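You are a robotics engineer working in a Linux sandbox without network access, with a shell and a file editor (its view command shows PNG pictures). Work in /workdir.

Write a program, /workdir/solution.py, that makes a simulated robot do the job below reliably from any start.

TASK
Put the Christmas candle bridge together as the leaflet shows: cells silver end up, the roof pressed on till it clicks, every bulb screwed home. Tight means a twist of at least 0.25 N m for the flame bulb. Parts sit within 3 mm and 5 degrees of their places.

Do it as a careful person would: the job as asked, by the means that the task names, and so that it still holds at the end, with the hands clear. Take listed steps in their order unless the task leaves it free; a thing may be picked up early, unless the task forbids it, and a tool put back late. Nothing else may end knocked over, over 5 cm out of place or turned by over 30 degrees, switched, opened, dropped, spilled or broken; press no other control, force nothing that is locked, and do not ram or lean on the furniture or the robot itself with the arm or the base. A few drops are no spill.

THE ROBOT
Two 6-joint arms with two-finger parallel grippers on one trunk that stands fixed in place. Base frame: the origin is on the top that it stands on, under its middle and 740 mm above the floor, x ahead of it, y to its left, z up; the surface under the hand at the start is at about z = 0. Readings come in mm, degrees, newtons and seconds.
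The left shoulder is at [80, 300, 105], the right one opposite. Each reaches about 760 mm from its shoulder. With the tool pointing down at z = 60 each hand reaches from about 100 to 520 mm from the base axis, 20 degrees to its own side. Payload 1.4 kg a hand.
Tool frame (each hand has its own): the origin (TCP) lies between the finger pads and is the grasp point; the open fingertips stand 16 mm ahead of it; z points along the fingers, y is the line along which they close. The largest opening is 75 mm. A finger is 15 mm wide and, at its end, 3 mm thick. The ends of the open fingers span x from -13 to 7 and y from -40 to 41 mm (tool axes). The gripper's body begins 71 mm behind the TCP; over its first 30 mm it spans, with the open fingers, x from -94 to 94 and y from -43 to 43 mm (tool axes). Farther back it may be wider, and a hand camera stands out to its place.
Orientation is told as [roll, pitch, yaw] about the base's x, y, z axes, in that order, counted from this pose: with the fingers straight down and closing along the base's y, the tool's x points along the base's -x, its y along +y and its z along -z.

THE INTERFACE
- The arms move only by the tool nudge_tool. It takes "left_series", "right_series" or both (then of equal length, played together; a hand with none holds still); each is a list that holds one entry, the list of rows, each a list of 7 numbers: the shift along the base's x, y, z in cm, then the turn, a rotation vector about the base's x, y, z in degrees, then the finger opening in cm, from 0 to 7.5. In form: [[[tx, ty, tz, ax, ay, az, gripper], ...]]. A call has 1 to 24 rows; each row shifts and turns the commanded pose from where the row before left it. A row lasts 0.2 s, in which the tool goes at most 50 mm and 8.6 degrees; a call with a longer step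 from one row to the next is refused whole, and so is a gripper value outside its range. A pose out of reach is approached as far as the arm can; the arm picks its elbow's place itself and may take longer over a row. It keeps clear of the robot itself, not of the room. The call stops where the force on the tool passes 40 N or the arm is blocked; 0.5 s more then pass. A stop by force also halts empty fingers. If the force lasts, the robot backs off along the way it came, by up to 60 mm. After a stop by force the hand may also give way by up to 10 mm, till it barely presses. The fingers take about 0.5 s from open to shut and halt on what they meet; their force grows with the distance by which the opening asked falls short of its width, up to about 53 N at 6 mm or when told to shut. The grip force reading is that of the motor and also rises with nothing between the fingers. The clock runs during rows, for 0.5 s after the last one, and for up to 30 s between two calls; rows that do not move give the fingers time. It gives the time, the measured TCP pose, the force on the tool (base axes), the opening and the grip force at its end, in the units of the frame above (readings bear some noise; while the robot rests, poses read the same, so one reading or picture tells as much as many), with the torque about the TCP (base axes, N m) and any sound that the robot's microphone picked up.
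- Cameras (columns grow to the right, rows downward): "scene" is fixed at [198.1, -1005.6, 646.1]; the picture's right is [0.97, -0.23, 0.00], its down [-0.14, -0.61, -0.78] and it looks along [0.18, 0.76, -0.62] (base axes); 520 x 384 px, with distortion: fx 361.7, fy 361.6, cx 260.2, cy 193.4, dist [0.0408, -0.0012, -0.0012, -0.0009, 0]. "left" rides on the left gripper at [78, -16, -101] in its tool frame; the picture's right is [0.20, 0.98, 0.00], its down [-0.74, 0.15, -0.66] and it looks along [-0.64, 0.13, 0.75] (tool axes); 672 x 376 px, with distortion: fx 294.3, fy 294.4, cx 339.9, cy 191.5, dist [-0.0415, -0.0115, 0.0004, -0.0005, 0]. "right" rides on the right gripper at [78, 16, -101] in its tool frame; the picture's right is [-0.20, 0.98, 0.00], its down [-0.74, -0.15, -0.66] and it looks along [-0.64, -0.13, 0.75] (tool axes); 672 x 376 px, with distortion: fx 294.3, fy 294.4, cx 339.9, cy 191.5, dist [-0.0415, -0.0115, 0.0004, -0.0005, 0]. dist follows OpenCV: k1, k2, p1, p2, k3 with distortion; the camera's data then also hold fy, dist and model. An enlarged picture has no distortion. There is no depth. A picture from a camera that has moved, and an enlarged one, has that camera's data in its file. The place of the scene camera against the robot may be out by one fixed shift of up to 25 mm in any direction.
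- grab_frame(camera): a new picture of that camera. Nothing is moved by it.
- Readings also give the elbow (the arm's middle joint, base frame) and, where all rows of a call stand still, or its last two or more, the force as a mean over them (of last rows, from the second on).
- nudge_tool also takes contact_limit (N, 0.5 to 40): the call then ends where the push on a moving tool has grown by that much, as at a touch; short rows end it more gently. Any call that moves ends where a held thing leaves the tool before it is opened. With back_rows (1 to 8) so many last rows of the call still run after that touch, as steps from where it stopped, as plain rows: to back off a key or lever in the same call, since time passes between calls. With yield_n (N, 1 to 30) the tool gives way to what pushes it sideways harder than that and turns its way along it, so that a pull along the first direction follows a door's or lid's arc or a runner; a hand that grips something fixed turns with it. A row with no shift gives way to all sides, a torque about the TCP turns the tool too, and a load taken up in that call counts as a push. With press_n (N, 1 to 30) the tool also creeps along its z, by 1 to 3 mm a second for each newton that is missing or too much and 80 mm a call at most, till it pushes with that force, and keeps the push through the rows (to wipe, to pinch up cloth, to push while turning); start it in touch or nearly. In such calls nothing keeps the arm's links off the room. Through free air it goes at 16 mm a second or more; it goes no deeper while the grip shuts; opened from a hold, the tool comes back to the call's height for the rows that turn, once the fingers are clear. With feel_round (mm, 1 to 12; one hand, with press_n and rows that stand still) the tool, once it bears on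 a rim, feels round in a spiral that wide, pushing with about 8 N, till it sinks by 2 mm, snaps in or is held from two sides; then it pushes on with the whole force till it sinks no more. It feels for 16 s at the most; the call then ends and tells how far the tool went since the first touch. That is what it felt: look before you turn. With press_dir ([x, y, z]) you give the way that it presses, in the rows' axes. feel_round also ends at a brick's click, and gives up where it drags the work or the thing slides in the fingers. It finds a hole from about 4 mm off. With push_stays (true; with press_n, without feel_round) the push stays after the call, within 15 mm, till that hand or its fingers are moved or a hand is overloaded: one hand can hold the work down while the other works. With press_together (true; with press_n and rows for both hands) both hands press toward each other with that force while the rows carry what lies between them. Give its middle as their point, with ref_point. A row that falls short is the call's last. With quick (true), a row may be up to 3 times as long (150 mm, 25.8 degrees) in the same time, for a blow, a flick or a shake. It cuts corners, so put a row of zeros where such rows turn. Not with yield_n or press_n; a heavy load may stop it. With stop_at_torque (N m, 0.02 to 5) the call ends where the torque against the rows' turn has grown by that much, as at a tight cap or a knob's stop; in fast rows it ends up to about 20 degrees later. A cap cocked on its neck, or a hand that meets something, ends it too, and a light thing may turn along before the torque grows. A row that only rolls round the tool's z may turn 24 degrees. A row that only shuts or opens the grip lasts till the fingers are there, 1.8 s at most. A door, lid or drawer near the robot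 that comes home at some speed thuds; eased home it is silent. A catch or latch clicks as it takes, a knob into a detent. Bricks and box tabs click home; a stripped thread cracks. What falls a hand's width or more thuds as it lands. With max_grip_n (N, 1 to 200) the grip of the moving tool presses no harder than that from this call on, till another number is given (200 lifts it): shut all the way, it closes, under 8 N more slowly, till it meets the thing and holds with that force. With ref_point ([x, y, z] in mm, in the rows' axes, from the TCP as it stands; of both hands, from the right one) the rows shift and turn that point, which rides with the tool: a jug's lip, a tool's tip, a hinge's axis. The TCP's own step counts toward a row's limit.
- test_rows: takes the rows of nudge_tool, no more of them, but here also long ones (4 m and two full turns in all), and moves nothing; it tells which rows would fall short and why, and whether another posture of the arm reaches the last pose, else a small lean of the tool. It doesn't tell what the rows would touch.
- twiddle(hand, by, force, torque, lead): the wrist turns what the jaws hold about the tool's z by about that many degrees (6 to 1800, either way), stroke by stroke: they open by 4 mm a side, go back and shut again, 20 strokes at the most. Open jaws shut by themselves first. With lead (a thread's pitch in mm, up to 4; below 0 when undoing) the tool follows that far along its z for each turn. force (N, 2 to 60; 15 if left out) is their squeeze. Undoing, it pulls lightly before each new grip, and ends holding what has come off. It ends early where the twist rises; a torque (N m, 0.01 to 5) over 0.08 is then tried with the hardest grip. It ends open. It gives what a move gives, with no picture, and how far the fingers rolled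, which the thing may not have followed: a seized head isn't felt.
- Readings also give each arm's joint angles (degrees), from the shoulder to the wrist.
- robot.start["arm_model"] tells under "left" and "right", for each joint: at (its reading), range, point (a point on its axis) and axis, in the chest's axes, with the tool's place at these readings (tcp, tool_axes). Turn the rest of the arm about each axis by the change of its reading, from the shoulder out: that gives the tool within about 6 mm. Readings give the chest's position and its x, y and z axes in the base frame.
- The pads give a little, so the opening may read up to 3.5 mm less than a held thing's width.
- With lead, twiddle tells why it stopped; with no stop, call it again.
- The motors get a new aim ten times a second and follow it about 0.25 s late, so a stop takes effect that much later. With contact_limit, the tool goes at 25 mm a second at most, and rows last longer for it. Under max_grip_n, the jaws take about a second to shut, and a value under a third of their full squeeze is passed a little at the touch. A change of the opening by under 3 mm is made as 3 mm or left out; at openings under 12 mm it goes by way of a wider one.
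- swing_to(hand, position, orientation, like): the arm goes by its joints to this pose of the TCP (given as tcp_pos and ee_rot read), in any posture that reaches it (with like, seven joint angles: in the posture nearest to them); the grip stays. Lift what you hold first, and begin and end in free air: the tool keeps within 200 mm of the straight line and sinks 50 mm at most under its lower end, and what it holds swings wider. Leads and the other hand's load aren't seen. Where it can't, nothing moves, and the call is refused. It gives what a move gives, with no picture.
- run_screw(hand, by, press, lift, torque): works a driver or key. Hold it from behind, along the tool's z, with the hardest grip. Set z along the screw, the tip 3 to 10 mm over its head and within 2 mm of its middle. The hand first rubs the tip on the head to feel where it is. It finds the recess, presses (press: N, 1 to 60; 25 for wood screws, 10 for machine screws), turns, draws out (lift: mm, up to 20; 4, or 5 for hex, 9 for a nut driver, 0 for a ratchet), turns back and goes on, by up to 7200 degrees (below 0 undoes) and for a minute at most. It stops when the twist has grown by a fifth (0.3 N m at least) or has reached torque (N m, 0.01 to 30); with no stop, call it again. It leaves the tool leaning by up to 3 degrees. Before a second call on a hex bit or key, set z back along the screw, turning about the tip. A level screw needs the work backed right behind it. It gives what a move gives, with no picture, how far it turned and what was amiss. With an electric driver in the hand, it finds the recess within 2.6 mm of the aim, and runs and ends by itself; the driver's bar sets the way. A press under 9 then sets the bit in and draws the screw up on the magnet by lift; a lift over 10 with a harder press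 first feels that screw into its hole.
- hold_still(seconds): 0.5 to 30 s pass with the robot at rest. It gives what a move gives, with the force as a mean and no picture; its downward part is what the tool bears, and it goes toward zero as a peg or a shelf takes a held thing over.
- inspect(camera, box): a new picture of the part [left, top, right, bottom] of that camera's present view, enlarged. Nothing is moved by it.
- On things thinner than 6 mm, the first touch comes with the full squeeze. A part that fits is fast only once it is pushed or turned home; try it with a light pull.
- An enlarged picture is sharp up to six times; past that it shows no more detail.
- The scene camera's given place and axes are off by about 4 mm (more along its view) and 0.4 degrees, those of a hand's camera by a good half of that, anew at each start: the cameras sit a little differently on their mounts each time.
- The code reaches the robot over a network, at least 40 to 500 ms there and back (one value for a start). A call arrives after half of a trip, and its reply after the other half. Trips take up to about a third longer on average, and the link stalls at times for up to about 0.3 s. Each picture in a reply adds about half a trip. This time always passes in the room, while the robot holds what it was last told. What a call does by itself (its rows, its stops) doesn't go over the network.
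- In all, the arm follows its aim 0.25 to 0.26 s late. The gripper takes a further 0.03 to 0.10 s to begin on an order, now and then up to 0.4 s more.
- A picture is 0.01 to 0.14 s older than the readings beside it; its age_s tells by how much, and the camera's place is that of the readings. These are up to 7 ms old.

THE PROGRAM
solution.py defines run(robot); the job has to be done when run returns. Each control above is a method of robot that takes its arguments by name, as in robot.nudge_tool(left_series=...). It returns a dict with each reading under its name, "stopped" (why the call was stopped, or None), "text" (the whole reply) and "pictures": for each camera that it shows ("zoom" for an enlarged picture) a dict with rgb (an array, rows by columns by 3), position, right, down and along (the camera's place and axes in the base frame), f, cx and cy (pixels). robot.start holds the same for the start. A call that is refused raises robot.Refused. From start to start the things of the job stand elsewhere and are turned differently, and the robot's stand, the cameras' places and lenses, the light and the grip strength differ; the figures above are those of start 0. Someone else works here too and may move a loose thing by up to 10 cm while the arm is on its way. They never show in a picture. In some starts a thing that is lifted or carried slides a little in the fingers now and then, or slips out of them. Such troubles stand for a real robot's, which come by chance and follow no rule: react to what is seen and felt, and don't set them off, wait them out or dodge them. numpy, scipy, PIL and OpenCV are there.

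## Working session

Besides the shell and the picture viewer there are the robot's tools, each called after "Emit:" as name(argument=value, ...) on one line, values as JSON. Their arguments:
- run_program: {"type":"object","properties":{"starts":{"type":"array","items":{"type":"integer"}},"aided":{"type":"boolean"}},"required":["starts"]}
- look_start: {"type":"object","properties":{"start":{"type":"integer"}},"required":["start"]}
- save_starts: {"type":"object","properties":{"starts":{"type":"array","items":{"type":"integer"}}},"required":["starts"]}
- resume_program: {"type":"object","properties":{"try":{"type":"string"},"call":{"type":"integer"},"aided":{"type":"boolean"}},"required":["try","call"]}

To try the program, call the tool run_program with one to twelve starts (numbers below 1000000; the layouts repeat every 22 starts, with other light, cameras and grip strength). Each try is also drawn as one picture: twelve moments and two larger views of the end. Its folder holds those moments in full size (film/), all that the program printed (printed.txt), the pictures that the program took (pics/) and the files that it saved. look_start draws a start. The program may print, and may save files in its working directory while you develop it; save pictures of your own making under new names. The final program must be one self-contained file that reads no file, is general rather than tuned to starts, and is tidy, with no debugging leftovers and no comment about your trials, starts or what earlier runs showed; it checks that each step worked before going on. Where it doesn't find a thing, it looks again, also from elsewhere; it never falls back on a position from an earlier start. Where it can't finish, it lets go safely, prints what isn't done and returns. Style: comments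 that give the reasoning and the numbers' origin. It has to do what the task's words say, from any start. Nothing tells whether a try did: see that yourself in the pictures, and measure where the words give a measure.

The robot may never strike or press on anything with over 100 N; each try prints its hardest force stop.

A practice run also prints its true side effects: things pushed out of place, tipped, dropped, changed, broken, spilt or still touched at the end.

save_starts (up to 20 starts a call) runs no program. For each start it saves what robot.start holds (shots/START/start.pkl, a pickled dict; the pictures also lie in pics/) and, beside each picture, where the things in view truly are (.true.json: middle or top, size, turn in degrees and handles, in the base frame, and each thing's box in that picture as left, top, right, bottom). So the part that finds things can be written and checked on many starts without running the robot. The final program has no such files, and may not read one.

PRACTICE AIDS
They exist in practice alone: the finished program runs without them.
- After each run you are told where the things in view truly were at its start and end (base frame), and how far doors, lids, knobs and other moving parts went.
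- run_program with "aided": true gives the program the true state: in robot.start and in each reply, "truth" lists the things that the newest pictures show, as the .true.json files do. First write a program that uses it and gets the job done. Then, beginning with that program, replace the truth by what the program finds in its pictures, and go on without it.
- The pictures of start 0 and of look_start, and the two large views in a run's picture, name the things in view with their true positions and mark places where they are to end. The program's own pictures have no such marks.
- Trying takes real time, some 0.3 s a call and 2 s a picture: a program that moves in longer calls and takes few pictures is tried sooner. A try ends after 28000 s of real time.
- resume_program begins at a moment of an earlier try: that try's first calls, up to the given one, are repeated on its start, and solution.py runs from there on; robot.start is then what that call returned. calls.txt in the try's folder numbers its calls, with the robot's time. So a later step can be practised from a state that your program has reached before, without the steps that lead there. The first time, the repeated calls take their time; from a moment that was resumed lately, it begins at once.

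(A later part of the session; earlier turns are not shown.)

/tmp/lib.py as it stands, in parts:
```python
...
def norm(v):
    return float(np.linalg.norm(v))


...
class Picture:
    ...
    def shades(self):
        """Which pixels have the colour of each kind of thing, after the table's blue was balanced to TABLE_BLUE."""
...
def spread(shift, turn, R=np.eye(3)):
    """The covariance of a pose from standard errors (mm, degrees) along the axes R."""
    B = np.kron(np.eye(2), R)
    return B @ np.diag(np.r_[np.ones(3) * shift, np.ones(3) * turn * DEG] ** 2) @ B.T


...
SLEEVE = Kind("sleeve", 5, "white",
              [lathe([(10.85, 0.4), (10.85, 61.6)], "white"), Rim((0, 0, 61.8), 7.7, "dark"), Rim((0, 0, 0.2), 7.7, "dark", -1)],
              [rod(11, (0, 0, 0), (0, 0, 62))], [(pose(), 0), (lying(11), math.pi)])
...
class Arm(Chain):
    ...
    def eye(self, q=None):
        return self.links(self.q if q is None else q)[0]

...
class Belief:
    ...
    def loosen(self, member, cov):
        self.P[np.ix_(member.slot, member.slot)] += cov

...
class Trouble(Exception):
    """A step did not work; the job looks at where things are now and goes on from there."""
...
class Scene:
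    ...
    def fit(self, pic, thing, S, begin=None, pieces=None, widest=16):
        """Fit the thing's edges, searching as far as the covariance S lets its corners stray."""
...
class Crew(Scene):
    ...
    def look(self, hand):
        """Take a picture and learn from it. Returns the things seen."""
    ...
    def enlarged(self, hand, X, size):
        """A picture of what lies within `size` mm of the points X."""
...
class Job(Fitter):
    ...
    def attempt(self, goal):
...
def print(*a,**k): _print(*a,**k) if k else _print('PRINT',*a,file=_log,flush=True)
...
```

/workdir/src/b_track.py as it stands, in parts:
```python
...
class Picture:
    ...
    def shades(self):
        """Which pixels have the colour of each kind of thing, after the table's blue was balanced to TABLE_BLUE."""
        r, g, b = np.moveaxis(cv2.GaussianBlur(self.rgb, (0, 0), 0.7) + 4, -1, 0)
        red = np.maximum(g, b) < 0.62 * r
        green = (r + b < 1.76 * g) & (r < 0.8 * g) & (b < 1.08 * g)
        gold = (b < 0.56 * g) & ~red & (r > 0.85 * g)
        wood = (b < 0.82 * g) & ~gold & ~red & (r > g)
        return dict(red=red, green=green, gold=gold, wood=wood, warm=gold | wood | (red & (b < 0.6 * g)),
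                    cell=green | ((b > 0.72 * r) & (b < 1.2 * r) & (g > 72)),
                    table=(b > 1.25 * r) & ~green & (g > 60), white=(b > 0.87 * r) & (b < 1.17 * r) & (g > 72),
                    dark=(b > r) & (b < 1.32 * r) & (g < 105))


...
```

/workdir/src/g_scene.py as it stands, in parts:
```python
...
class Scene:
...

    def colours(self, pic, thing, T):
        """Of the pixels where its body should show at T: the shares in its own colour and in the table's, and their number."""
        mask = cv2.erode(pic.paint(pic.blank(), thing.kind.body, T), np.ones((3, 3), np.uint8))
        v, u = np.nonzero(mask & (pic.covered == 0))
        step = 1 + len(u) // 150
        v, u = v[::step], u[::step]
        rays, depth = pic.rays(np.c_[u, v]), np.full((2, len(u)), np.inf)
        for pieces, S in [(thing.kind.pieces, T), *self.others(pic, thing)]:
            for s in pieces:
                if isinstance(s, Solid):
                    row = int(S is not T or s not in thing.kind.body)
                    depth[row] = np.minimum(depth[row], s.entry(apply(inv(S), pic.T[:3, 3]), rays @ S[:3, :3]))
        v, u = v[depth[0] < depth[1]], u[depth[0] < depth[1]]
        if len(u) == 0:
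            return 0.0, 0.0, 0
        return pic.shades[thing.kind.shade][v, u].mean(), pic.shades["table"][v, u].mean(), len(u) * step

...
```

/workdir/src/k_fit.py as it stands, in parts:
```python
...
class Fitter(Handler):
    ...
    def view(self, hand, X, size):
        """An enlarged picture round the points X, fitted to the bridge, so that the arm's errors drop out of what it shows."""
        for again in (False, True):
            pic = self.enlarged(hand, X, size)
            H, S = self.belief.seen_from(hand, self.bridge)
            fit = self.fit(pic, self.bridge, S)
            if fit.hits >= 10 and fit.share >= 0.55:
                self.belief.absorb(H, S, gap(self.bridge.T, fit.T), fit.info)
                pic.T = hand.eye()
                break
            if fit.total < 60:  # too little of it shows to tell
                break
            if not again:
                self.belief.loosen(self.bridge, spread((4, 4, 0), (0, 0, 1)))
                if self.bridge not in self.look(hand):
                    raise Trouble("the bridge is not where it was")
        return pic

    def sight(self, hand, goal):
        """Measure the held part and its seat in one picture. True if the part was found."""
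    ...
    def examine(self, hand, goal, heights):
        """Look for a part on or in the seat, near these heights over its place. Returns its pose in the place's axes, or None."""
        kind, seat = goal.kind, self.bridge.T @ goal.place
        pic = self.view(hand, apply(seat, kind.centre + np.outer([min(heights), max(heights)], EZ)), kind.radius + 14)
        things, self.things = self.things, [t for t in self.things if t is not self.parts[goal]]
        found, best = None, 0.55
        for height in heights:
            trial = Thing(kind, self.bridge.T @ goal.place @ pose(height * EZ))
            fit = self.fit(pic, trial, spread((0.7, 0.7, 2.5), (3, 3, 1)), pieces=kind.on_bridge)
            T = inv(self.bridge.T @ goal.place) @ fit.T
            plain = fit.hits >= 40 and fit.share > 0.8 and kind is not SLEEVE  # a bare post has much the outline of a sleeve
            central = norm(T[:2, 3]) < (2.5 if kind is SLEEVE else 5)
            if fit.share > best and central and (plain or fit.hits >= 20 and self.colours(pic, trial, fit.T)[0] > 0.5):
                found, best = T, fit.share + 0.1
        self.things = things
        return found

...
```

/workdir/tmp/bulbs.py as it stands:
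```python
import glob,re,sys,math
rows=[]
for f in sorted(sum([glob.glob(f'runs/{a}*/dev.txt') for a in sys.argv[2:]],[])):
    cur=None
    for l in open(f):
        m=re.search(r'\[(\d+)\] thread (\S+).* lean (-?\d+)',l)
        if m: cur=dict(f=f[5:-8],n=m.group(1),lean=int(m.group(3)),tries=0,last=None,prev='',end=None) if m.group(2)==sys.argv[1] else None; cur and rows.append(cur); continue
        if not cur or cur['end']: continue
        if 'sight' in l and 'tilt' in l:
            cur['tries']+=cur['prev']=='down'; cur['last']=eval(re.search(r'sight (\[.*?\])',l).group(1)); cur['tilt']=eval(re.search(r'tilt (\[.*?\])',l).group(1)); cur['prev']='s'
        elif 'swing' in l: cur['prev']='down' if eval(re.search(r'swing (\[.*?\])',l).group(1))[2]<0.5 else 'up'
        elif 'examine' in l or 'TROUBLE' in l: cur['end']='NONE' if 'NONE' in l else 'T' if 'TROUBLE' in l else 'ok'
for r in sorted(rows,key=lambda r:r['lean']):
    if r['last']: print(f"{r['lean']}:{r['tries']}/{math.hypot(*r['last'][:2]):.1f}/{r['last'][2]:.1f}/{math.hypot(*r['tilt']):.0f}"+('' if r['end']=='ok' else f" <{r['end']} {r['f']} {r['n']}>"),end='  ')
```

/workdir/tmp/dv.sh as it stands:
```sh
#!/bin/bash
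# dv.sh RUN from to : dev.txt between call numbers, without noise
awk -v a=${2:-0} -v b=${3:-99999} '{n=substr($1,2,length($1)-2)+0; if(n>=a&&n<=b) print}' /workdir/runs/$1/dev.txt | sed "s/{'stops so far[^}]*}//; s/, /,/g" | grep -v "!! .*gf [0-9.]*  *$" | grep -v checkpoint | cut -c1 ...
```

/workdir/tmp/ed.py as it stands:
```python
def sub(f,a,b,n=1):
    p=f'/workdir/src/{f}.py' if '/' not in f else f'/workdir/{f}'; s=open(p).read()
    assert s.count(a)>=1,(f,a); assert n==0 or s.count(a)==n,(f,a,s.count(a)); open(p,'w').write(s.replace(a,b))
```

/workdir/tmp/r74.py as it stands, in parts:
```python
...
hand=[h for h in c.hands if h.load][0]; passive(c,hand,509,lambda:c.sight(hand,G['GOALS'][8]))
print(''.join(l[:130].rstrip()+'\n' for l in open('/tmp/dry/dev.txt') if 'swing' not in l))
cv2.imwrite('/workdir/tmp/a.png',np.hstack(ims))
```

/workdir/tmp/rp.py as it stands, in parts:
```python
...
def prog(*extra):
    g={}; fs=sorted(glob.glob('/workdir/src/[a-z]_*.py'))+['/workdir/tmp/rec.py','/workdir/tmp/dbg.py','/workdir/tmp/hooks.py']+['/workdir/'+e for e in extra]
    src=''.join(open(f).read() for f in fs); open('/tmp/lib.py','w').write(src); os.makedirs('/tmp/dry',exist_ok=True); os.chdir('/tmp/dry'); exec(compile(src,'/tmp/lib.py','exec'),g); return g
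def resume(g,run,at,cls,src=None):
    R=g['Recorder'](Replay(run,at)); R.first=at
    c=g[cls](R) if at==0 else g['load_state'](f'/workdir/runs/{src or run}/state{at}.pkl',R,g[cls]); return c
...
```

View /workdir/tmp/a.png

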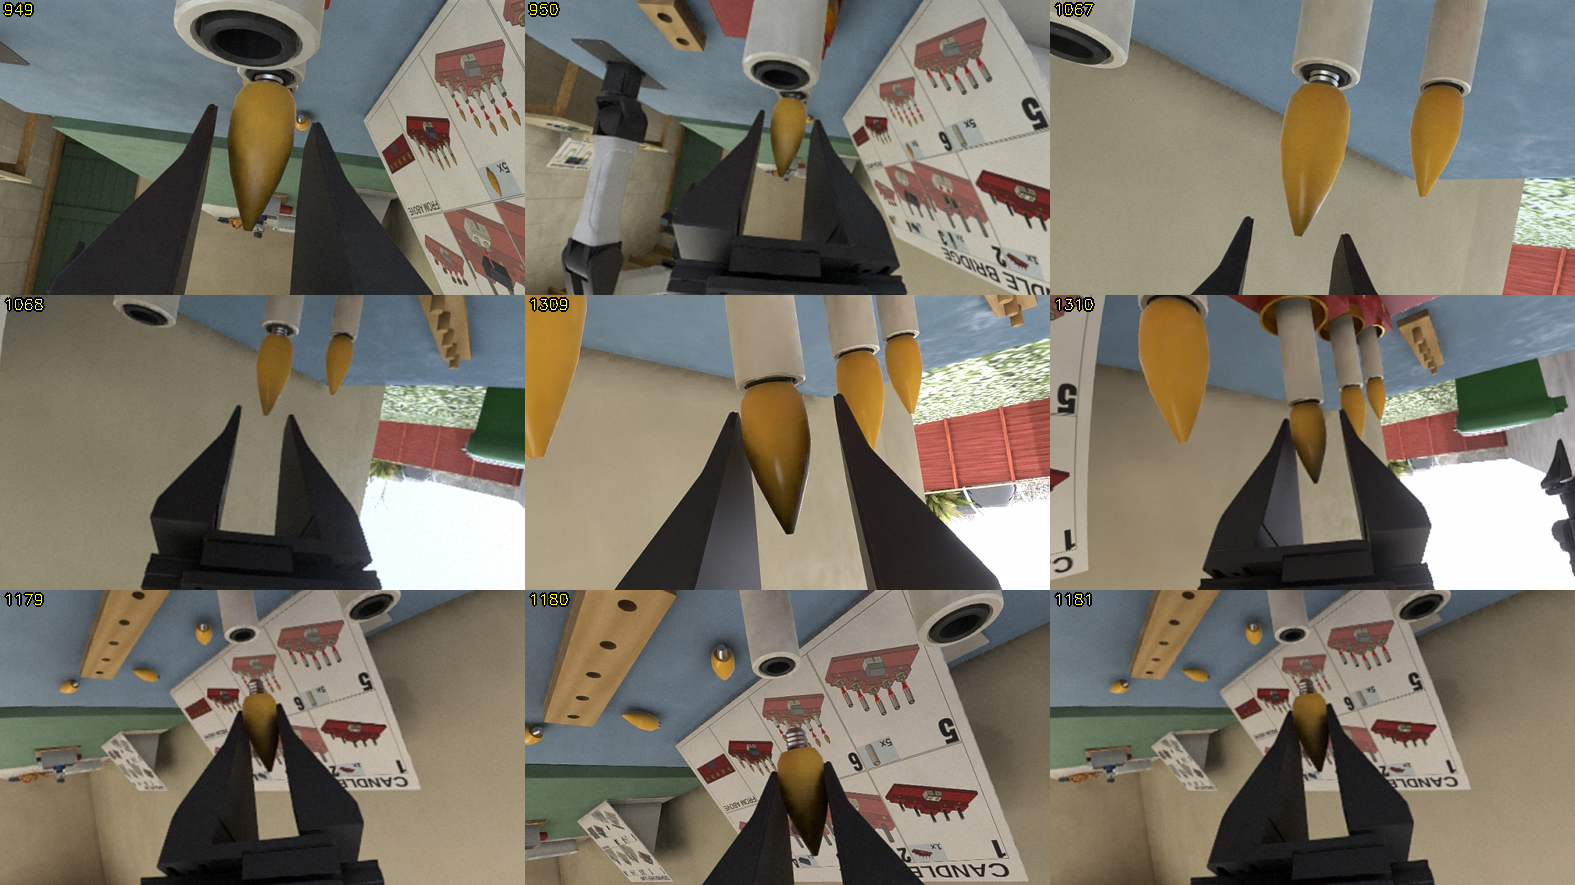

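```bash
cd /workdir && W=110 tmp/dv.sh 035_start80 892 1020 | awk '/swing/{if(!s)print prev; s=1; print; next} {if(s)print; s=0; prev=$0}' | cut -c1-100 | head -70; echo;  W=110 tmp/dv.sh 035_start81 380 572 | awk '/swing/{if(!s)print prev; s=1; print; next} /take|thread|TROU|==/{print} {if(s)print; s=0; prev=$0}' | cut -c1-100 | tail -85
```

```text
[903]   sight [0.0,-0.0,3.5] tilt [0.9,-0.4] 94/94 221/275 
[904]   swing [0.7,-0.5,-0.8] tilt [1.4,-0.9] F[-3.8,3.0,1.1] M[0.01,0.0,-0.01] gap 20.5 gf 20.5  
[905]   swing [0.9,-0.5,-1.2] tilt [1.6,-1.0] F[-3.3,2.3,5.6] M[0.09,0.08,0.02] gap 20.5 gf 21.0  
[906]   sight [1.1,-0.7,-0.3] tilt [1.5,-0.9] 99/99 215/271 
[906]   sight [1.1,-0.7,-0.3] tilt [1.5,-0.9] 99/99 215/271 
[907]   swing [0.2,0.1,3.4] tilt [1.2,-0.7] F[0.8,-2.8,-0.2] M[0.02,-0.04,0.0] gap 20.5 gf 20.6  
[908]   sight [0.0,0.2,2.7] tilt [1.2,-0.7] 94/94 216/282 
[914]   sight [0.2,0.0,3.6] tilt [-0.6,0.6] 91/91 216/274 
[915]   swing [2.0,-1.1,-0.6] tilt [-0.4,0.0] F[0.1,0.8,3.0] M[0.02,0.05,-0.03] gap 20.5 gf 20.7  
[916]   swing [3.4,-0.5,-1.1] tilt [-0.5,-0.3] F[-4.5,2.8,3.9] M[0.04,0.07,0.03] gap 20.5 gf 20.3  
[917]   swing [4.1,0.2,-1.7] tilt [-0.6,-0.6] F[-4.0,2.8,7.0] M[-0.01,0.15,-0.01] gap 20.5 gf 20.6  
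[918]   sight [3.1,-1.3,-0.6] tilt [-0.6,-0.4] 93/93 190/281 
[918]   sight [3.1,-1.3,-0.6] tilt [-0.6,-0.4] 93/93 190/281 
[919]   swing [2.3,-1.0,5.2] tilt [-1.2,0.2] F[3.2,-2.8,1.8] M[0.05,0.01,-0.02] gap 20.5 gf 21.1  
[920]   sight [2.2,-0.8,4.5] tilt [-1.1,0.2] 87/87 205/266 
[930]   sight [-0.2,0.4,3.5] tilt [-0.8,0.0] 93/93 205/268 
[931]   swing [2.1,-1.8,-0.4] tilt [-0.4,-0.3] F[-2.6,2.4,-0.2] M[0.02,0.02,-0.01] gap 20.5 gf 20.2 
[932]   swing [2.6,-0.8,-0.8] tilt [-0.7,-0.4] F[-0.4,-1.5,10.4] M[0.07,0.21,0.04] gap 20.5 gf 21.2 
[933]   sight [2.3,-1.6,-0.2] tilt [-0.8,-0.3] 94/94 231/286 
[933]   sight [2.3,-1.6,-0.2] tilt [-0.8,-0.3] 94/94 231/286 
[934]   swing [2.8,-2.7,3.6] tilt [-1.0,0.1] F[0.0,-0.7,-2.3] M[0.03,-0.06,0.03] gap 20.5 gf 20.7  
[935]   sight [2.5,-2.7,3.3] tilt [-1.0,0.2] 84/84 198/276 
[941]   sight [-1.3,0.1,4.4] tilt [-1.0,0.1] 95/95 215/270 
[942]   swing [-0.6,-0.7,-0.2] tilt [-0.5,-0.4] F[-2.8,2.7,-1.0] M[-0.02,-0.06,-0.03] gap 20.5 gf 20
[943]   swing [-0.5,-1.0,-0.7] tilt [-0.3,-0.5] F[-2.9,2.8,3.7] M[0.04,0.04,0.0] gap 20.5 gf 20.4  
[944]   swing [0.4,-0.3,-1.1] tilt [-0.4,-0.8] F[-4.2,2.6,5.7] M[0.04,0.06,0.04] gap 20.5 gf 20.9  
[945]   sight [0.4,-0.7,-0.2] tilt [-0.7,-0.7] 96/96 211/270 
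[945]   sight [0.4,-0.7,-0.2] tilt [-0.7,-0.7] 96/96 211/270 
[946]   swing [-1.4,-0.4,6.3] tilt [-1.2,0.1] F[2.0,-2.4,1.2] M[0.06,-0.02,-0.02] gap 20.5 gf 20.4  
[947]   sight [-2.1,-0.4,5.7] tilt [-1.1,0.1] 90/90 203/271 
[953]   sight [0.7,0.3,3.0] tilt [-0.9,-0.1] 94/94 208/267 
[954]   swing [2.5,-1.0,-0.5] tilt [-0.6,-0.4] F[-3.7,3.3,-0.1] M[0.01,0.05,0.0] gap 20.5 gf 20.2  
[955]   swing [2.7,-0.7,-1.0] tilt [-0.5,-0.6] F[-1.9,0.2,6.5] M[0.07,0.12,0.03] gap 20.5 gf 20.4  
[956]   sight [2.9,-1.2,-0.2] tilt [-0.6,-0.4] 94/94 217/280 
[956]   sight [2.9,-1.2,-0.2] tilt [-0.6,-0.4] 94/94 217/280 
[957]   swing [1.5,-0.9,3.6] tilt [-0.9,0.0] F[2.8,-2.9,3.0] M[0.05,0.01,-0.01] gap 20.5 gf 20.7  
[958]   sight [1.4,-0.6,2.6] tilt [-0.7,0.0] 91/91 203/268 
[968]   sight [-0.8,-0.5,4.7] tilt [-0.9,0.2] 91/91 210/273 
[969]   swing [-0.4,-1.1,-0.7] tilt [-0.2,-0.3] F[-3.1,3.4,-1.3] M[0.02,0.01,-0.01] gap 20.5 gf 20.5
[970]   swing [0.0,-0.5,-1.2] tilt [-0.4,-0.4] F[-3.0,2.1,2.4] M[0.03,0.03,0.03] gap 20.5 gf 20.7  
[971]   swing [1.1,-0.6,-1.8] tilt [-0.4,-0.6] F[-4.7,2.7,5.9] M[0.05,0.1,0.04] gap 20.5 gf 20.4  
[972]   sight [0.7,-1.2,-0.3] tilt [-0.6,-0.4] 97/97 206/264 
[972]   sight [0.7,-1.2,-0.3] tilt [-0.6,-0.4] 97/97 206/264 
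[973]   swing [-0.9,-1.4,6.8] tilt [-1.1,0.4] F[1.7,-1.5,0.4] M[0.01,-0.02,-0.02] gap 20.5 gf 20.4  
[974]   sight [-1.1,-1.5,6.3] tilt [-1.1,0.4] 83/83 194/269 
[990]   sight [-0.2,0.3,3.0] tilt [-0.8,0.1] 94/94 222/267 
[991]   swing [0.7,-0.7,0.3] tilt [-0.5,-0.0] F[0.3,0.0,0.9] M[0.07,0.0,0.01] gap 20.1 gf 22.0  
[992]   swing [0.7,-0.6,-0.9] tilt [-0.4,-0.2] F[-0.3,-1.4,5.6] M[0.02,0.11,0.02] gap 20.1 gf 22.2  
[993]   sight [0.9,-0.5,-0.1] tilt [-0.5,-0.1] 96/96 205/264 
[993]   sight [0.9,-0.5,-0.1] tilt [-0.5,-0.1] 96/96 205/264 
[994]   swing [1.2,-1.2,6.3] tilt [-1.2,0.5] F[3.1,-2.5,2.3] M[-0.01,-0.03,0.0] gap 20.1 gf 21.6  
[995]   sight [1.1,-1.0,5.6] tilt [-1.1,0.5] 87/87 209/264 
[999]   sight [-2.2,-0.5,4.3] tilt [-0.8,0.2] 94/94 232/275 
[1000]   swing [-0.3,-1.9,0.1] tilt [-0.5,-0.2] F[-3.4,3.4,-2.8] M[0.01,-0.02,-0.01] gap 20.1 gf 22.
[1001]   swing [-0.2,-1.6,-0.9] tilt [-0.5,-0.2] F[1.5,-1.4,7.8] M[0.08,0.12,-0.02] gap 20.1 gf 21.8
[1002]   sight [-0.4,-1.9,-0.1] tilt [-0.7,-0.1] 97/97 215/271 
[1002]   sight [-0.4,-1.9,-0.1] tilt [-0.7,-0.1] 97/97 215/271 
[1003]   swing [-0.9,-2.9,7.1] tilt [-1.4,0.6] F[2.7,-3.2,2.0] M[-0.01,-0.01,-0.05] gap 20.1 gf 22.1
[1004]   sight [-0.8,-2.4,6.5] tilt [-1.4,0.5] 85/85 217/273 
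[1014]   sight [0.9,1.1,2.2] tilt [-0.8,0.2] 94/94 206/260 
[1015]   swing [-0.0,1.8,-0.6] tilt [-0.4,-0.2] F[-1.5,1.7,0.5] M[0.01,0.0,-0.02] gap 20.1 gf 22.1  
[1016]   swing [0.9,1.0,-1.0] tilt [-0.2,-0.3] F[-4.0,2.9,2.6] M[0.01,0.05,-0.02] gap 20.1 gf 22.2  
[1017]   swing [1.1,1.4,-1.3] tilt [-0.3,-0.4] F[-0.3,-0.6,10.0] M[0.02,0.15,0.0] gap 20.1 gf 22.3  
[1018]   sight [1.3,1.3,-0.3] tilt [-0.5,-0.3] 96/96 202/259 
[1018]   sight [1.3,1.3,-0.3] tilt [-0.5,-0.3] 96/96 202/259 
[1019]   swing [-0.6,2.4,4.1] tilt [-0.9,-0.1] F[3.2,-1.5,1.7] M[0.04,-0.01,-0.02] gap 20.1 gf 22.2 
[1020]   sight [-0.9,2.4,3.2] tilt [-0.8,-0.0] 86/86 204/265 

[384] == sleeve 5
[384] take sleeve right [194.0,-52.0,0.0] tilt 0 lean 35 w 21.6
[394]   taken [-1.2,-0.7,1.6,0.3,-2.5,-0.5] 117/118 F[-0.6,-0.5,-2.7] M[0.08,0.02,-0.01] gap 20.8 gf
[394] thread sleeve 5 lean 32
[405]   sight [0.2,0.1,2.3] tilt [-0.4,0.1] 92/93 136/165 
[406]   swing [-1.0,-0.7,-0.7] tilt [0.0,0.3] F[-0.8,0.1,3.3] M[-0.08,0.05,-0.06] gap 20.8 gf 22.5  
[407]   swing [-0.2,0.0,-1.2] tilt [0.2,0.2] F[-3.8,-1.1,2.6] M[-0.03,-0.05,-0.01] gap 20.8 gf 21.8 
[408]   swing [-0.8,1.1,-1.5] tilt [0.5,-0.1] F[-4.1,-2.3,6.8] M[-0.07,-0.08,0.04] gap 20.8 gf 21.5 
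[409]   sight [-0.5,1.2,-1.0] tilt [0.5,-0.1] 95/96 131/160 
[409]   sight [-0.5,1.2,-1.0] tilt [0.5,-0.1] 95/96 131/160 
[410]   swing [-1.3,1.1,4.0] tilt [-0.4,-0.3] F[3.7,0.8,1.5] M[0.01,0.05,0.0] gap 20.8 gf 22.0  
[411]   sight [-1.9,0.9,3.8] tilt [-0.3,-0.3] 83/85 128/180 
[425]   sight [-0.5,0.6,4.1] tilt [-0.2,-0.3] 84/86 143/176 
[426]   swing [1.3,0.4,-1.2] tilt [0.5,-0.2] F[-1.3,-0.5,4.7] M[-0.03,0.06,-0.05] gap 20.8 gf 21.6  
[427]   sight [1.1,0.9,-0.9] tilt [0.6,-0.1] 94/95 134/161 
[427]   sight [1.1,0.9,-0.9] tilt [0.6,-0.1] 94/95 134/161 
[428]   swing [2.0,0.8,3.5] tilt [-0.2,-0.3] F[3.3,0.9,0.4] M[0.0,0.03,0.01] gap 20.8 gf 21.6  
[429]   sight [1.2,0.6,3.1] tilt [-0.1,-0.3] 87/88 150/177 
[437]   sight [0.4,0.6,4.2] tilt [-0.2,-0.4] 84/84 146/178 
[438]   swing [2.4,1.3,-1.3] tilt [0.5,-0.1] F[-4.4,0.0,-1.4] M[0.02,0.01,0.01] gap 20.8 gf 22.2  
[439]   swing [2.2,1.4,-1.8] tilt [0.6,-0.1] F[-1.9,-1.5,4.6] M[-0.02,0.01,-0.01] gap 20.8 gf 21.5  
[440]   sight [2.2,1.4,-1.3] tilt [0.7,-0.2] 91/92 134/161 
[440]   sight [2.2,1.4,-1.3] tilt [0.7,-0.2] 91/92 134/161 
[441]   swing [1.9,1.2,5.3] tilt [-0.5,-0.4] F[2.4,-0.2,0.6] M[0.02,0.03,0.0] gap 20.8 gf 21.6  
[442]   sight [1.5,1.2,5.2] tilt [-0.3,-0.3] 84/87 133/181 
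[452]   sight [0.4,-0.2,4.0] tilt [-0.1,-0.3] 84/85 149/173 
[453]   swing [0.7,-0.6,-1.5] tilt [0.7,-0.0] F[-3.2,-0.9,2.0] M[-0.02,-0.02,0.01] gap 20.8 gf 22.0 
[454]   swing [1.1,-0.2,-2.2] tilt [0.9,-0.1] F[-2.4,-1.5,6.8] M[-0.08,-0.04,-0.02] gap 20.8 gf 21.8
[455]   sight [0.7,0.5,-1.3] tilt [0.9,-0.2] 93/95 128/157 
[455]   sight [0.7,0.5,-1.3] tilt [0.9,-0.2] 93/95 128/157 
[456]   swing [1.0,0.5,3.7] tilt [-0.1,-0.4] F[0.9,0.6,-1.1] M[0.03,0.03,-0.01] gap 20.8 gf 22.0  
[457]   sight [0.4,0.5,3.3] tilt [0.1,-0.3] 90/93 138/179 
[467]   sight [-0.0,2.3,3.1] tilt [0.1,-0.4] 84/84 139/178 
[468]   swing [2.0,2.4,-0.4] tilt [0.5,-0.2] F[-3.6,0.1,-0.8] M[-0.01,0.03,0.04] gap 20.8 gf 21.9  
[469]   swing [2.0,2.1,-2.2] tilt [0.8,-0.1] F[-2.4,-1.1,-0.5] M[0.01,0.0,0.0] gap 20.8 gf 21.9  
[470]   swing [1.9,2.3,-2.4] tilt [1.1,-0.0] F[-3.5,-1.4,5.0] M[-0.07,0.01,-0.01] gap 20.8 gf 21.7  
[471]   sight [1.7,2.8,-1.7] tilt [1.1,-0.1] 93/94 130/158 
[471]   sight [1.7,2.8,-1.7] tilt [1.1,-0.1] 93/94 130/158 
[472]   swing [2.9,2.2,5.5] tilt [-0.4,-0.2] F[2.6,-0.4,-0.5] M[0.02,0.01,0.02] gap 20.8 gf 22.2  
[473]   sight [1.6,2.2,5.5] tilt [-0.2,-0.3] 88/88 154/181 
[485]   sight [1.3,0.5,2.6] tilt [0.2,-0.2] 93/94 141/168 
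[486]   swing [2.0,0.2,-0.6] tilt [0.6,0.1] F[-3.2,-0.8,-1.5] M[-0.01,0.01,-0.01] gap 20.8 gf 21.9  
[487]   swing [1.5,-0.0,-1.9] tilt [0.8,0.1] F[0.1,0.0,4.0] M[-0.06,0.01,-0.02] gap 20.8 gf 22.0  
[488]   swing [2.0,0.5,-2.5] tilt [1.0,0.1] F[-3.8,-1.2,3.9] M[-0.07,0.05,0.05] gap 20.8 gf 21.5  
[489]   swing [2.1,0.9,5.0] tilt [-0.3,-0.2] F[2.9,1.1,0.4] M[-0.01,0.02,0.01] gap 20.8 gf 21.4  
[490]   sight [1.2,1.2,5.5] tilt [-0.2,-0.3] 88/89 154/179 
[496]   sight [0.1,1.4,4.9] tilt [-0.2,-0.3] 88/89 150/176 
[497]   swing [2.9,2.0,-1.5] tilt [0.6,0.0] F[-1.0,-0.8,-0.1] M[0.01,-0.01,-0.01] gap 20.8 gf 21.9  
[498]   swing [2.3,2.0,-2.0] tilt [0.9,0.1] F[-2.8,-1.0,4.5] M[-0.03,0.06,-0.02] gap 20.8 gf 21.5  
[499]   sight [2.6,2.5,-1.5] tilt [0.9,-0.0] 93/95 134/160 
[499]   sight [2.6,2.5,-1.5] tilt [0.9,-0.0] 93/95 134/160 
[500]   swing [3.5,2.4,5.0] tilt [-0.3,-0.2] F[0.3,-0.8,-1.2] M[0.04,-0.02,-0.01] gap 20.8 gf 21.9  
[501]   sight [2.4,2.6,4.4] tilt [-0.1,-0.2] 87/87 141/184 
[509]   sight [0.1,-0.3,4.0] tilt [0.1,-0.1] 90/91 141/170 
[510]   swing [1.7,-1.1,-1.4] tilt [0.8,0.1] F[-3.0,-0.7,-0.9] M[0.05,-0.01,-0.01] gap 20.8 gf 21.9 
[511]   swing [1.8,-1.0,-1.9] tilt [0.9,0.1] F[-3.4,-1.0,5.6] M[-0.04,0.01,0.01] gap 20.8 gf 21.4  
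[512]   sight [1.2,-0.1,-1.3] tilt [0.9,0.0] 96/97 132/158 
[512]   sight [1.2,-0.1,-1.3] tilt [0.9,0.0] 96/97 132/158 
[513]   swing [0.6,-0.8,4.6] tilt [-0.0,-0.1] F[3.0,0.3,0.3] M[0.02,0.01,-0.01] gap 20.8 gf 22.2  
[514]   sight [0.3,-1.0,4.4] tilt [0.1,-0.1] 87/88 137/177 
[520]   sight [0.6,3.3,2.1] tilt [0.2,-0.1] 80/82 142/177 
[521]   swing [0.6,2.7,-1.2] tilt [0.6,0.1] F[-1.6,-0.3,-0.1] M[0.02,0.02,-0.01] gap 20.8 gf 22.0  
[522]   swing [0.6,3.3,-2.0] tilt [0.9,0.0] F[-3.1,-0.9,2.6] M[-0.06,-0.06,-0.01] gap 20.8 gf 22.2  
[523]   swing [0.7,3.2,-2.5] tilt [0.9,0.0] F[-0.2,-0.3,10.0] M[-0.15,0.0,-0.06] gap 20.8 gf 21.5  
[524]   sight [0.5,3.7,-1.7] tilt [0.9,-0.0] 92/93 134/163 
[524]   sight [0.5,3.7,-1.7] tilt [0.9,-0.0] 92/93 134/163 
[525]   swing [0.8,3.4,3.5] tilt [-0.1,-0.2] F[4.2,0.9,1.1] M[0.05,0.02,0.01] gap 20.8 gf 21.7  
[526]   sight [-0.0,3.5,3.2] tilt [0.0,-0.2] 87/88 138/181 
[526] TROUBLE the sleeve does not go in ['achieve','attempt','thread']
[538] == sleeve 5
[538] take sleeve right [279.0,51.0,-0.0] tilt 0 lean 35 w 21.6
[548]   taken [-1.8,-0.4,-0.2,0.2,-0.9,-0.4] 114/115 F[-1.3,-1.3,-1.5] M[0.01,-0.02,0.01] gap 20.8 g
[548] thread sleeve 5 lean 34
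[557]   sight [0.2,0.1,3.5] tilt [1.1,0.1] 91/91 145/173 
[558]   swing [1.4,0.1,-0.6] tilt [1.8,0.3] F[-1.5,-0.4,-0.3] M[0.04,-0.01,0.01] gap 20.8 gf 21.5  
[559]   swing [1.5,0.3,-1.1] tilt [1.9,0.3] F[-3.1,-1.0,5.7] M[-0.03,-0.01,0.06] gap 20.8 gf 21.7  
[560]   sight [1.0,0.7,-0.9] tilt [1.9,0.3] 89/91 135/167 
[560]   sight [1.0,0.7,-0.9] tilt [1.9,0.3] 89/91 135/167 
[561]   swing [1.6,0.7,3.5] tilt [1.3,0.2] F[1.9,-0.2,-1.6] M[0.06,-0.02,0.01] gap 20.8 gf 21.9  
[562]   sight [0.9,0.7,3.4] tilt [1.4,0.2] 80/80 127/185 
[566]   sight [-0.1,0.7,5.5] tilt [-0.8,-0.4] 83/85 152/183 
[567]   swing [2.0,1.1,-1.8] tilt [-0.2,-0.2] F[0.8,-0.1,2.1] M[0.04,0.04,0.02] gap 20.8 gf 21.5  
[568]   swing [1.7,1.2,-4.4] tilt [0.4,-0.1] F[-4.1,-0.4,-2.1] M[0.0,-0.01,0.04] gap 20.8 gf 21.7  
[569]   press 8 (24,) 60.2 [0.3,1.0,-64.3] tilt [0.2,0.4] F[-4.8,-2.9,7.0] M[-0.01,0.0,0.05] gap 20.
```

```bash
cd /workdir && cat src/f_move.py; python3 tmp/bulbs.py sleeve 031 033 034 035
```

```text
# ---------------------------------------------------------------- moving an arm

class Trouble(Exception):
    """A step did not work; the job looks at where things are now and goes on from there."""


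class Hand(Arm):
    """An arm that moves. Its angles q are those of the links: the motors' readings with the gears' play taken out."""
    # Both measured by stepping each joint to and fro: a motor stays this far behind its aim, and a link behind its motor.
    STICK = np.radians([0.04, 0.2, 0.17, 0.39, 0.35, 0.35])
    PLAY = np.radians([0.13, 0.13, 0.13, 0.09, 0.09, 0.1])

    def __init__(self, robot, hand, belief):
        super().__init__(robot.start, hand)
        self.robot, self.belief, self.reply = robot, belief, robot.start
        belief.add(self, np.diag(self.DOUBT ** 2))
        self.aim, self.motors, self.flank = read_pose(robot.start, hand), self.q, np.zeros(6)
        self.opening, self.load, self.parking, self.heard = 75.0, None, None, ""
        self.adrift = self.barred = False
        self.first_picture = Picture(robot.start["pictures"][hand])
        self.mount = pose((78.2, 16.2 * self.sign, -100.6), self.camera[:3, :3])  # as the pictures' data have it
        self.bias = (self.aim @ self.mount - self.first_picture.given)[:3, 3]

    def reading(self, name):
        return np.array(self.reply[f"{self.hand}_{name}"], float)

    def lens(self, pic=None, opening=None):
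        """A picture told where it was taken from and where the fingers are in it; or a stand-in, to see what one would show."""
        pic = pic or self.first_picture
        pic.T = self.eye()
        own = fingers(self.reading("finger_gap") if opening is None else opening) + CARRIAGE
        pic.covered = pic.grown(pic.paint(pic.blank(), own, self.tool()), 2)
        return pic

    def play(self, q, flank):
        """A link lags the way its motor last went, unless its weight holds it against one flank."""
        return self.PLAY * np.clip(self.terms(q)[3] / 0.15 - flank, -1, 1)

    def send(self, aims, still=2, **options):
        """Play one row for each aim, then rows at rest. Returns why the arm stopped, or None."""
        steps = [gap(A, B) for A, B in zip([self.aim] + aims, aims)] + [np.zeros(6)] * still
        rows = [[*(s[:3] / 10), *np.degrees(s[3:]), float(self.opening) / 10] for s in steps]
        for i in range(0, len(rows), 24):
            self.reply = self.robot.nudge_tool(**{self.hand + "_series": [rows[i:i + 24]]}, **options)
            stop = self.note(aims[i:i + 24])
            if stop:
                return stop
        return None

    def note(self, aims):
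        """Take in the reply to a move. After a stop, or a row that fell short, the next rows count from where the tool is."""
        self.heard += str(self.reply.get("heard") or "")
        stop = self.reply["stopped"] or ("out of reach" if "out of reach" in self.reply["text"] else None)
        self.barred = "robot's body" in self.reply["text"]
        if stop:
            self.reply = self.robot.hold_still(seconds=0.7)  # such a reply comes while the arm still moves
            aims, self.aim, self.adrift = [], read_pose(self.reply, self.hand), True
        motors = self.inverse(read_pose(self.reply, self.hand))
        way = [motors]
        if aims:
            self.aim = aims[-1]
            way = self.inverse(np.array(aims))
            way = way + (motors - way[-1]) * np.linspace(0, 1, len(way) + 1)[1:, None]
        for q in way:
            self.flank = np.clip(self.flank + (q - self.motors) / self.PLAY, -1, 1)
            self.motors = q
        self.belief.arrive(self, motors + self.play(motors, self.flank))
        return stop

    def note_picture(self, pic):
        """Now and then an arm creeps on by a millimetre or two after its move; a picture tells the readings of its own moment."""
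        self.motors = self.inverse(shifted(pic.given, self.bias) @ inv(self.mount))
        self.belief.arrive(self, self.motors + self.play(self.motors, self.flank))

    def aims_for(self, Q):
        """The poses to command so that the links pass through Q: each joint is led by what friction and play take."""
        lead = np.clip((self.inverse(self.aim) - self.motors) / self.STICK, -1, 1)
        flank, last, aims = self.flank, self.q, []
        for q in Q:
            lead = np.clip(lead + (q - last) / (0.15 * DEG), -1, 1)
            flank = np.clip(flank + (q - last) / (0.15 * DEG), -1, 1)
            aims.append(self.forward(np.clip(q - self.play(q, flank) + lead * self.STICK, *self.limits.T)))
            last = q
        return aims

    def follow(self, Q, speed=45.0, still=2, **options):
        """Go along the postures Q at `speed` mm a row at most, easing in and out of the corners. This ends within about 2 mm."""
        way = np.vstack([self.q, Q])
        way = way[np.r_[True, length(np.diff(way, axis=0)) > 1e-6]]
        if len(way) < 2:
            return None
        at = np.r_[0, np.cumsum(length(np.diff(way, axis=0)))]
        heads = unit(np.diff(way, axis=0) * LEVERS)
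        corners = at[np.r_[True, (heads[1:] * heads[:-1]).sum(1) < 0.94, True]]
        fine = np.linspace(0, at[-1], int(at[-1] / 4) + 3)
        T = self.forward(np.array([np.interp(fine, at, x) for x in way.T]).T)
        shift = np.linalg.norm(np.diff(T[:, :3, 3], axis=0), axis=1)
        turn = np.linalg.norm(np.diff(T[:, :3, :3], axis=0), axis=(1, 2)) / math.sqrt(2)
        eased = np.sqrt(15 ** 2 + 50 * np.abs(fine[1:, None] - corners).min(1))
        # A row may be 50 mm and 8.6 degrees; the rest is left for the lead against friction.
        rows = np.r_[0, np.cumsum(np.max([shift / min(speed, 42), turn / (6.5 * DEG), np.diff(fine) / eased], 0))]
        marks = np.interp(np.linspace(0, rows[-1], math.ceil(rows[-1]) + 1)[1:], rows, fine)
        aims = self.aims_for(np.array([np.interp(marks, at, x) for x in way.T]).T)
        stop = self.send(in_short_steps(self.aim, aims), still, **options)
        if still and not stop:
            # The robot does not tell where a press left its aim; where a free move ends shows it.
            astray = gap(T[-1], self.forward(self.q))
            if norm(astray[:3]) > (20 if self.adrift else 7) or norm(astray[3:]) > 3 * DEG:
                self.aim, self.adrift = moved(self.aim, astray), True
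                return "it ended far from its aim"
            self.aim, self.adrift = shifted(self.aim, astray[:3] * (1.0 if self.adrift else 0.25)), False
        return stop

    def line(self, start, goal, step=6.0):
        """The postures along a straight way of the tool, without its beginning."""
        move = gap(start, goal)
        count = math.ceil(max(norm(move[:3]) / step, norm(move[3:]) / (3 * DEG), 1))
        return self.solve(np.array([moved(start, move * s) for s in np.arange(1, count + 1) / count]))

    def turn_joints(self, dq):
        """Add a small turn of the joints to the aim as it is. Calls that may yield run more smoothly, and scatter half as much."""
        T = self.forward(np.linspace(self.motors, self.motors + dq, int(length(dq) / 5) + 2))
        stop = self.send([moved(self.aim, gap(T[0], row)) for row in T[1:]], yield_n=30)
        if stop:
            raise Trouble(f"the {self.hand} hand was stopped: {stop}")

    def shift(self, X, d):
        """Shift the point X, which rides with the tool, by d. The wrist rests: it sticks for 3 mm whenever it turns back."""
        _, points, axes = self.links(self.q)
        self.turn_joints(np.r_[np.linalg.solve(cross(axes[:3], X - points[:3]).T, d), 0, 0, 0])

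    def settle(self, goal, within):
        """Shift until the point between the pads is where the goal puts it, or the hand has met something just short of there."""
        free = max(self.reading("ft_force")[2], 0)
        for k in range(7):
            miss = goal[:3, 3] - self.tool()[:3, 3]
            if norm(miss) < within + 0.2 * k or norm(miss) > 15 or k == 6 or self.reading("ft_force")[2] > free + 6:
                break
            self.shift(self.tool()[:3, 3], miss)
        if norm(miss) > 3.5:
            raise Trouble(f"the {self.hand} hand does not get to its place")

    def swing(self, T, height):
        """The shoulder's turn that lifts the pose T by this height, and where that leaves it.

        The work is about level with the shoulder, so this is nearly straight up, and no other joint's sticking bends the way."""
        _, points, axes = self.links(self.q)
        turn = height / cross(axes[1], T[:3, 3] - points[1])[2]
        return turn * np.eye(6)[1], turned(T, axes[1] * turn, points[1])

    def downward(self):
        """Straight down, as the readings have it."""
        return (self.forward(self.q)[:3, :3] @ self.tool()[:3, :3].T @ -EZ).tolist()

    def press(self, force, rows=4):
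        """Creep down, by about a third of a millimetre for each row and newton, until the tool pushes with this force."""
        way, before = np.array(self.downward()), read_pose(self.reply, self.hand)
        self.reply = self.robot.nudge_tool(**{self.hand + "_series": [[[0] * 6 + [self.opening / 10]] * rows]},
                                           press_n=force, press_dir=way.tolist())
        went = gap(before, read_pose(self.reply, self.hand))[:3] @ way
        self.note([shifted(self.aim, way * (went + force / 4 * (not self.adrift)))])
        self.adrift = True
        return went

    def lean_on(self, depth):
        """Put the aim so much lower: the soft arm then pushes on what it holds with about a newton for each millimetre."""
        self.send([shifted(self.aim, depth * np.array(self.downward()))], 0)

    def twist(self, X, turn):
        """Turn about the upright through X. Returns the torque against the turn."""
        start = self.tool()
        shares = np.linspace(0, 1, math.ceil(abs(turn) / (7 * DEG)) + 1)
        T = self.forward(self.solve(np.array([turned(start, EZ * turn * s, X) for s in shares])))
        if np.isnan(T).any():
            raise Trouble("the turn is out of reach")
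        stop = self.send([moved(self.aim, gap(T[0], row)) for row in T[1:]])
        if stop:
            raise Trouble(f"the {self.hand} hand was stopped: {stop}")
        return -np.sign(turn) * self.reading("ft_torque")[2]

    def set_opening(self, opening, force=200, rows=3):
        self.opening = opening
        self.send([], rows, max_grip_n=force)

    def balls(self, opening=None):
        """The hand and its load as balls in the tool's axes."""
        balls = hand_balls(self.sign, self.reading("finger_gap") if opening is None else opening)
        return balls if self.load is None else np.vstack([balls, self.load.kind.balls_at(self.load.grip)])

    def prisms(self, q):
        """This arm in the posture q, as an obstacle to the other."""
        eye, points, axes = self.links(q)
        links = [(pose(c), np.array([0, 0, 44.0]), 44.0) for c in arm_balls(points, axes)[0]]
        return links + [(eye @ self.tcp @ T, half, r) for T, half, r in (slab((-94, -62, -200), (100, 62, -50)),
                                                                       slab((-60, -50, -50), (30, 50, 30)))]


def in_short_steps(start, aims):
    """The same aims, with more put between wherever a step would be too long for one row."""
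    short = []
    for aim in aims:
        step = gap(start, aim)
        count = int(max(norm(step[:3]) / 49, norm(step[3:]) / (8.4 * DEG))) + 1
        short += [moved(start, step * k / count) for k in range(1, count)] + [aim]
        start = aim
    return short
23:1/0.9/-63.1/1  25:3/0.8/-63.1/1  26:8/2.2/3.0/0 <T 031_start61 670>  26:1/1.3/-62.8/1  30:5/0.9/-63.4/0  30:1/0.9/-63.2/1  32:8/1.1/-64.2/1  32:2/1.8/-65.5/5  32:2/1.6/-63.3/1  32:1/0.8/-62.9/3  32:1/1.8/-62.8/3  32:1/1.4/-63.3/2  32:1/1.2/-52.8/2  32:8/3.5/3.2/0 <T 035_start81 394>  33:2/3.3/-64.6/0  33:1/1.7/-63.2/3  33:1/1.6/-63.9/1  33:3/2.1/-64.0/1  33:5/3.4/-64.8/1  33:1/0.4/-62.9/1  33:1/0.7/-63.0/1  33:2/0.9/-63.0/1  33:2/0.3/-63.6/1  33:2/1.7/-63.0/3  33:3/0.8/-63.3/0  33:3/0.9/-64.3/1  33:1/0.4/-63.1/1  33:1/0.9/-63.1/1  33:1/24.0/-70.7/7 <NONE 034_start74 479>  33:2/0.4/-62.9/3  33:1/0.8/-63.2/1  33:1/0.1/-63.2/1  33:1/1.3/-63.4/1 <NONE 035_start76 486>  33:9/4.1/3.2/1 <T 035_start80 700>  33:9/2.6/3.2/1 <T 035_start80 892>  33:1/1.1/-61.8/2  33:1/0.5/-63.1/1  33:1/0.9/-63.1/1  33:2/2.4/-64.9/1  33:3/0.8/-63.0/1  34:1/1.7/-63.5/1  34:2/0.9/-63.1/0  34:1/0.2/-62.7/2  34:4/0.9/-63.3/1  34:1/1.0/-63.0/2  34:1/1.3/-63.1/2  34:4/1.5/-64.0/1  34:1/0.2/-63.1/1  34:2/2.2/-63.7/1  34:1/1.1/-62.9/2  34:2/0.1/-63.2/0  34:1/0.4/-62.1/4  34:1/0.6/-63.8/1  34:1/1.7/-64.0/2  34:1/1.5/-63.0/1  34:1/1.1/-63.3/1  34:2/1.0/-63.1/0  34:2/2.4/-63.2/1  34:2/1.1/-63.0/1  34:3/0.6/-50.9/2 <NONE 035_start80 449>  34:8/4.1/3.8/0 <T 035_start80 527>  34:1/0.9/-62.9/2  34:2/1.1/-63.4/1 <NONE 035_start81 548>  34:1/0.9/-62.0/2  35:1/1.8/-63.9/2  35:1/1.6/-66.0/4  35:1/1.9/-63.2/2  35:5/1.7/-63.2/2  35:2/1.7/-63.9/1  35:1/0.7/-62.7/2  35:1/0.6/-63.0/1  35:1/1.2/-62.5/1  35:2/1.3/-62.9/1  35:1/1.2/-63.1/1  35:1/1.3/-63.1/1  35:1/0.9/-63.0/1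  35:3/1.0/-63.6/1  35:6/0.4/-63.9/1  35:2/0.3/-63.0/1  36:5/0.7/-62.7/1  37:1/1.8/-63.3/1  39:8/5.7/-64.6/2  39:1/1.6/-64.2/1  39:1/0.7/-62.4/2  40:4/1.3/-63.6/0  42:1/0.9/-62.8/2  43:1/7.2/-65.1/1  44:1/1.9/-63.3/1  44:1/2.0/-62.7/1  45:1/1.2/-62.7/2  45:2/0.4/-63.1/0  45:1/1.7/-63.0/1  45:2/1.5/-62.7/2  46:1/0.8/-62.8/2  49:1/0.4/-63.1/2  50:2/1.2/-62.9/1  54:1/1.2/-62.6/1 <NONE 035_start76 586>  54:1/0.1/-62.9/1  55:1/0.1/-63.3/0  55:1/1.4/-63.0/1  55:1/4.4/-63.2/0  56:1/1.1/-63.0/1  60:1/1.2/-62.6/3  78:3/4.2/-63.6/0  
```

```bash
cd /workdir && cat > tmp/e2.py <<'EOF'
from ed import sub
sub('b_track','dark=(b > r) & (b < 1.32 * r) & (g < 105))','dark=(b > r) & (b < 1.32 * r) & (g < 105), light=g > 66)')
sub('g_scene','''    def colours(self, pic, thing, T):
''','''    def colours(self, pic, thing, T, shade=None):
''')
sub('g_scene','pic.shades[thing.kind.shade][v, u].mean()','pic.shades[shade or thing.kind.shade][v, u].mean()')
sub('k_fit','''            plain = fit.hits >= 40 and fit.share > 0.8 and kind is not SLEEVE  # a bare post has much the outline of a sleeve
            central = norm(T[:2, 3]) < (2.5 if kind is SLEEVE else 5)
            if fit.share > best and central and (plain or fit.hits >= 20 and self.colours(pic, trial, fit.T)[0] > 0.5):
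                found, best = T, fit.share + 0.1
''','''            if kind is SLEEVE:  # a bare post has much the outline of a sleeve, but it is black
                there = norm(T[:2, 3]) < 2.5 and self.colours(pic, trial, fit.T, "light")[0] > 0.7
            else:
                there = norm(T[:2, 3]) < 5 and (fit.hits >= 40 and fit.share > 0.8 or self.colours(pic, trial, fit.T)[0] > 0.5)
            if there and fit.hits >= 20 and fit.share > best:
                found, best = T, fit.share + 0.1
''')
sub('k_fit','''        for again in (False, True):
            pic = self.enlarged(hand, X, size)
''','''        seen = True
        for again in (False, True):
            pic = self.enlarged(hand, X, size)
''')
sub('k_fit','''                pic.T = hand.eye()
                break
            if fit.total < 60:  # too little of it shows to tell
                break
            if not again:
                self.belief.loosen(self.bridge, spread((4, 4, 0), (0, 0, 1)))
                if self.bridge not in self.look(hand):
                    raise Trouble("the bridge is not where it was")
        return pic
''','''                pic.T = hand.eye()
                return pic
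            if fit.total < 60:  # too little of it shows to tell
                break
            if not again:
                self.belief.loosen(self.bridge, spread((4, 4, 0), (0, 0, 1)))
                seen = self.bridge in self.look(hand)
        if not seen:
            raise Trouble("the bridge is not where it was")
        return pic
''')
EOF
./py tmp/e2.py
cat > tmp/r35.py <<'EOF'
# replay from a checkpoint; print the sleeve's light share at each examine, and second fits of the bridge
from rp import *
run,at,goal=sys.argv[1],int(sys.argv[2]),int(sys.argv[3])
G=prog(); c=resume(G,run,at,'Job'); G['_C'][:]=[c]
col=G['Scene'].colours
def colours(s,pic,t,T,shade=None):
    r=col(s,pic,t,T,shade)
    if shade: G['say'](c,'      light',round(r[0],2),r[2])
    return r
G['Scene'].colours=colours
try: c.attempt(G['GOALS'][goal])
except Exception as e: print(repr(e))
print(''.join(l[:130].rstrip()+'\n' for l in open('/tmp/dry/dev.txt') if 'light' in l or 'examine' in l or 'TROU' in l))
EOF
grep -E "checkpoint|==" runs/035_start80/dev.txt | sed -n 15,22p;  grep -E "== sleeve" runs/035_start76/dev.txt
```

```text
[343] == dish 4
[343] checkpoint 343 t 515.1 cpu 27
[382] == dish 3
[382] checkpoint 382 t 571.3 cpu 29
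[407] == sleeve 1
[407] checkpoint 407 t 606.9 cpu 31
[440] == sleeve 5
[440] checkpoint 440 t 653.6 cpu 33
[450] == sleeve 1
[477] == sleeve 5
[519] == sleeve 2
[576] == sleeve 4
[619] == sleeve 3
```

```bash
cd /workdir && ./py tmp/r35.py 035_start80 440 9; ./py tmp/r35.py 035_start76 477 9;  ./py tmp/r35.py 035_start76 576 11; ./py tmp/r35.py 035_start80 407 8; grep -E "== sleeve|examine sleeve" runs/034_start74/dev.txt | head; grep -E "== sleeve" runs/035_start81/dev.txt
```

```text
[501]       light 0.97 12524
[501]       light 0.93 15540
[501]   examine sleeve 5 104/170 180/230 [0.5, -0.2, 0.2] [-0.2, -0.3] bridge [-0.3, 3.0, 0.5]

[514]       light 0.97 14875
[514]   examine sleeve 5 125/134 166/210 [-0.7, 0.3, 0.2] [-0.1, -0.0] bridge [-0.2, 0.6, 0.1]

[615]       light 1.0 17303
[615]   examine sleeve 4 96/110 133/147 [-0.6, 0.5, -0.7] [0.4, 0.6] bridge [1.2, 2.1, 0.3]

[440]       light 0.99 15624
[440]   examine sleeve 1 109/125 199/224 [-0.3, -0.2, -0.3] [0.6, -0.4] bridge [-1.0, 1.0, 0.1]

[470] == sleeve 1
[523]   examine sleeve 1 56/95 149/195 NONE bridge [-7.6, 2.9, -0.5]
[524]   examine sleeve 1 11/39 168/188 NONE bridge [-8.0, 2.8, -0.3]
[527]   examine sleeve 1 21/166 82/109 NONE bridge [-7.8, 1.7, -0.6]
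[530]   examine sleeve 1 24/120 72/74 [0.9, -2.9, 0.2] [0.4, -0.2] bridge [-8.0, 1.5, -0.7]
[530] == sleeve 5
[561]   examine sleeve 5 132/134 202/229 [-0.1, -0.5, -0.2] [-0.0, 0.1] bridge [-7.2, 1.0, -0.8]
[561] == sleeve 2
[612]   examine sleeve 2 98/107 159/162 [-0.0, -0.1, 0.2] [1.9, -1.1] bridge [-7.2, 1.3, -0.9]
[612] == sleeve 4
[352] == sleeve 1
[384] == sleeve 5
[538] == sleeve 5
[574] == sleeve 2
[627] == sleeve 4
[654] == sleeve 3
```

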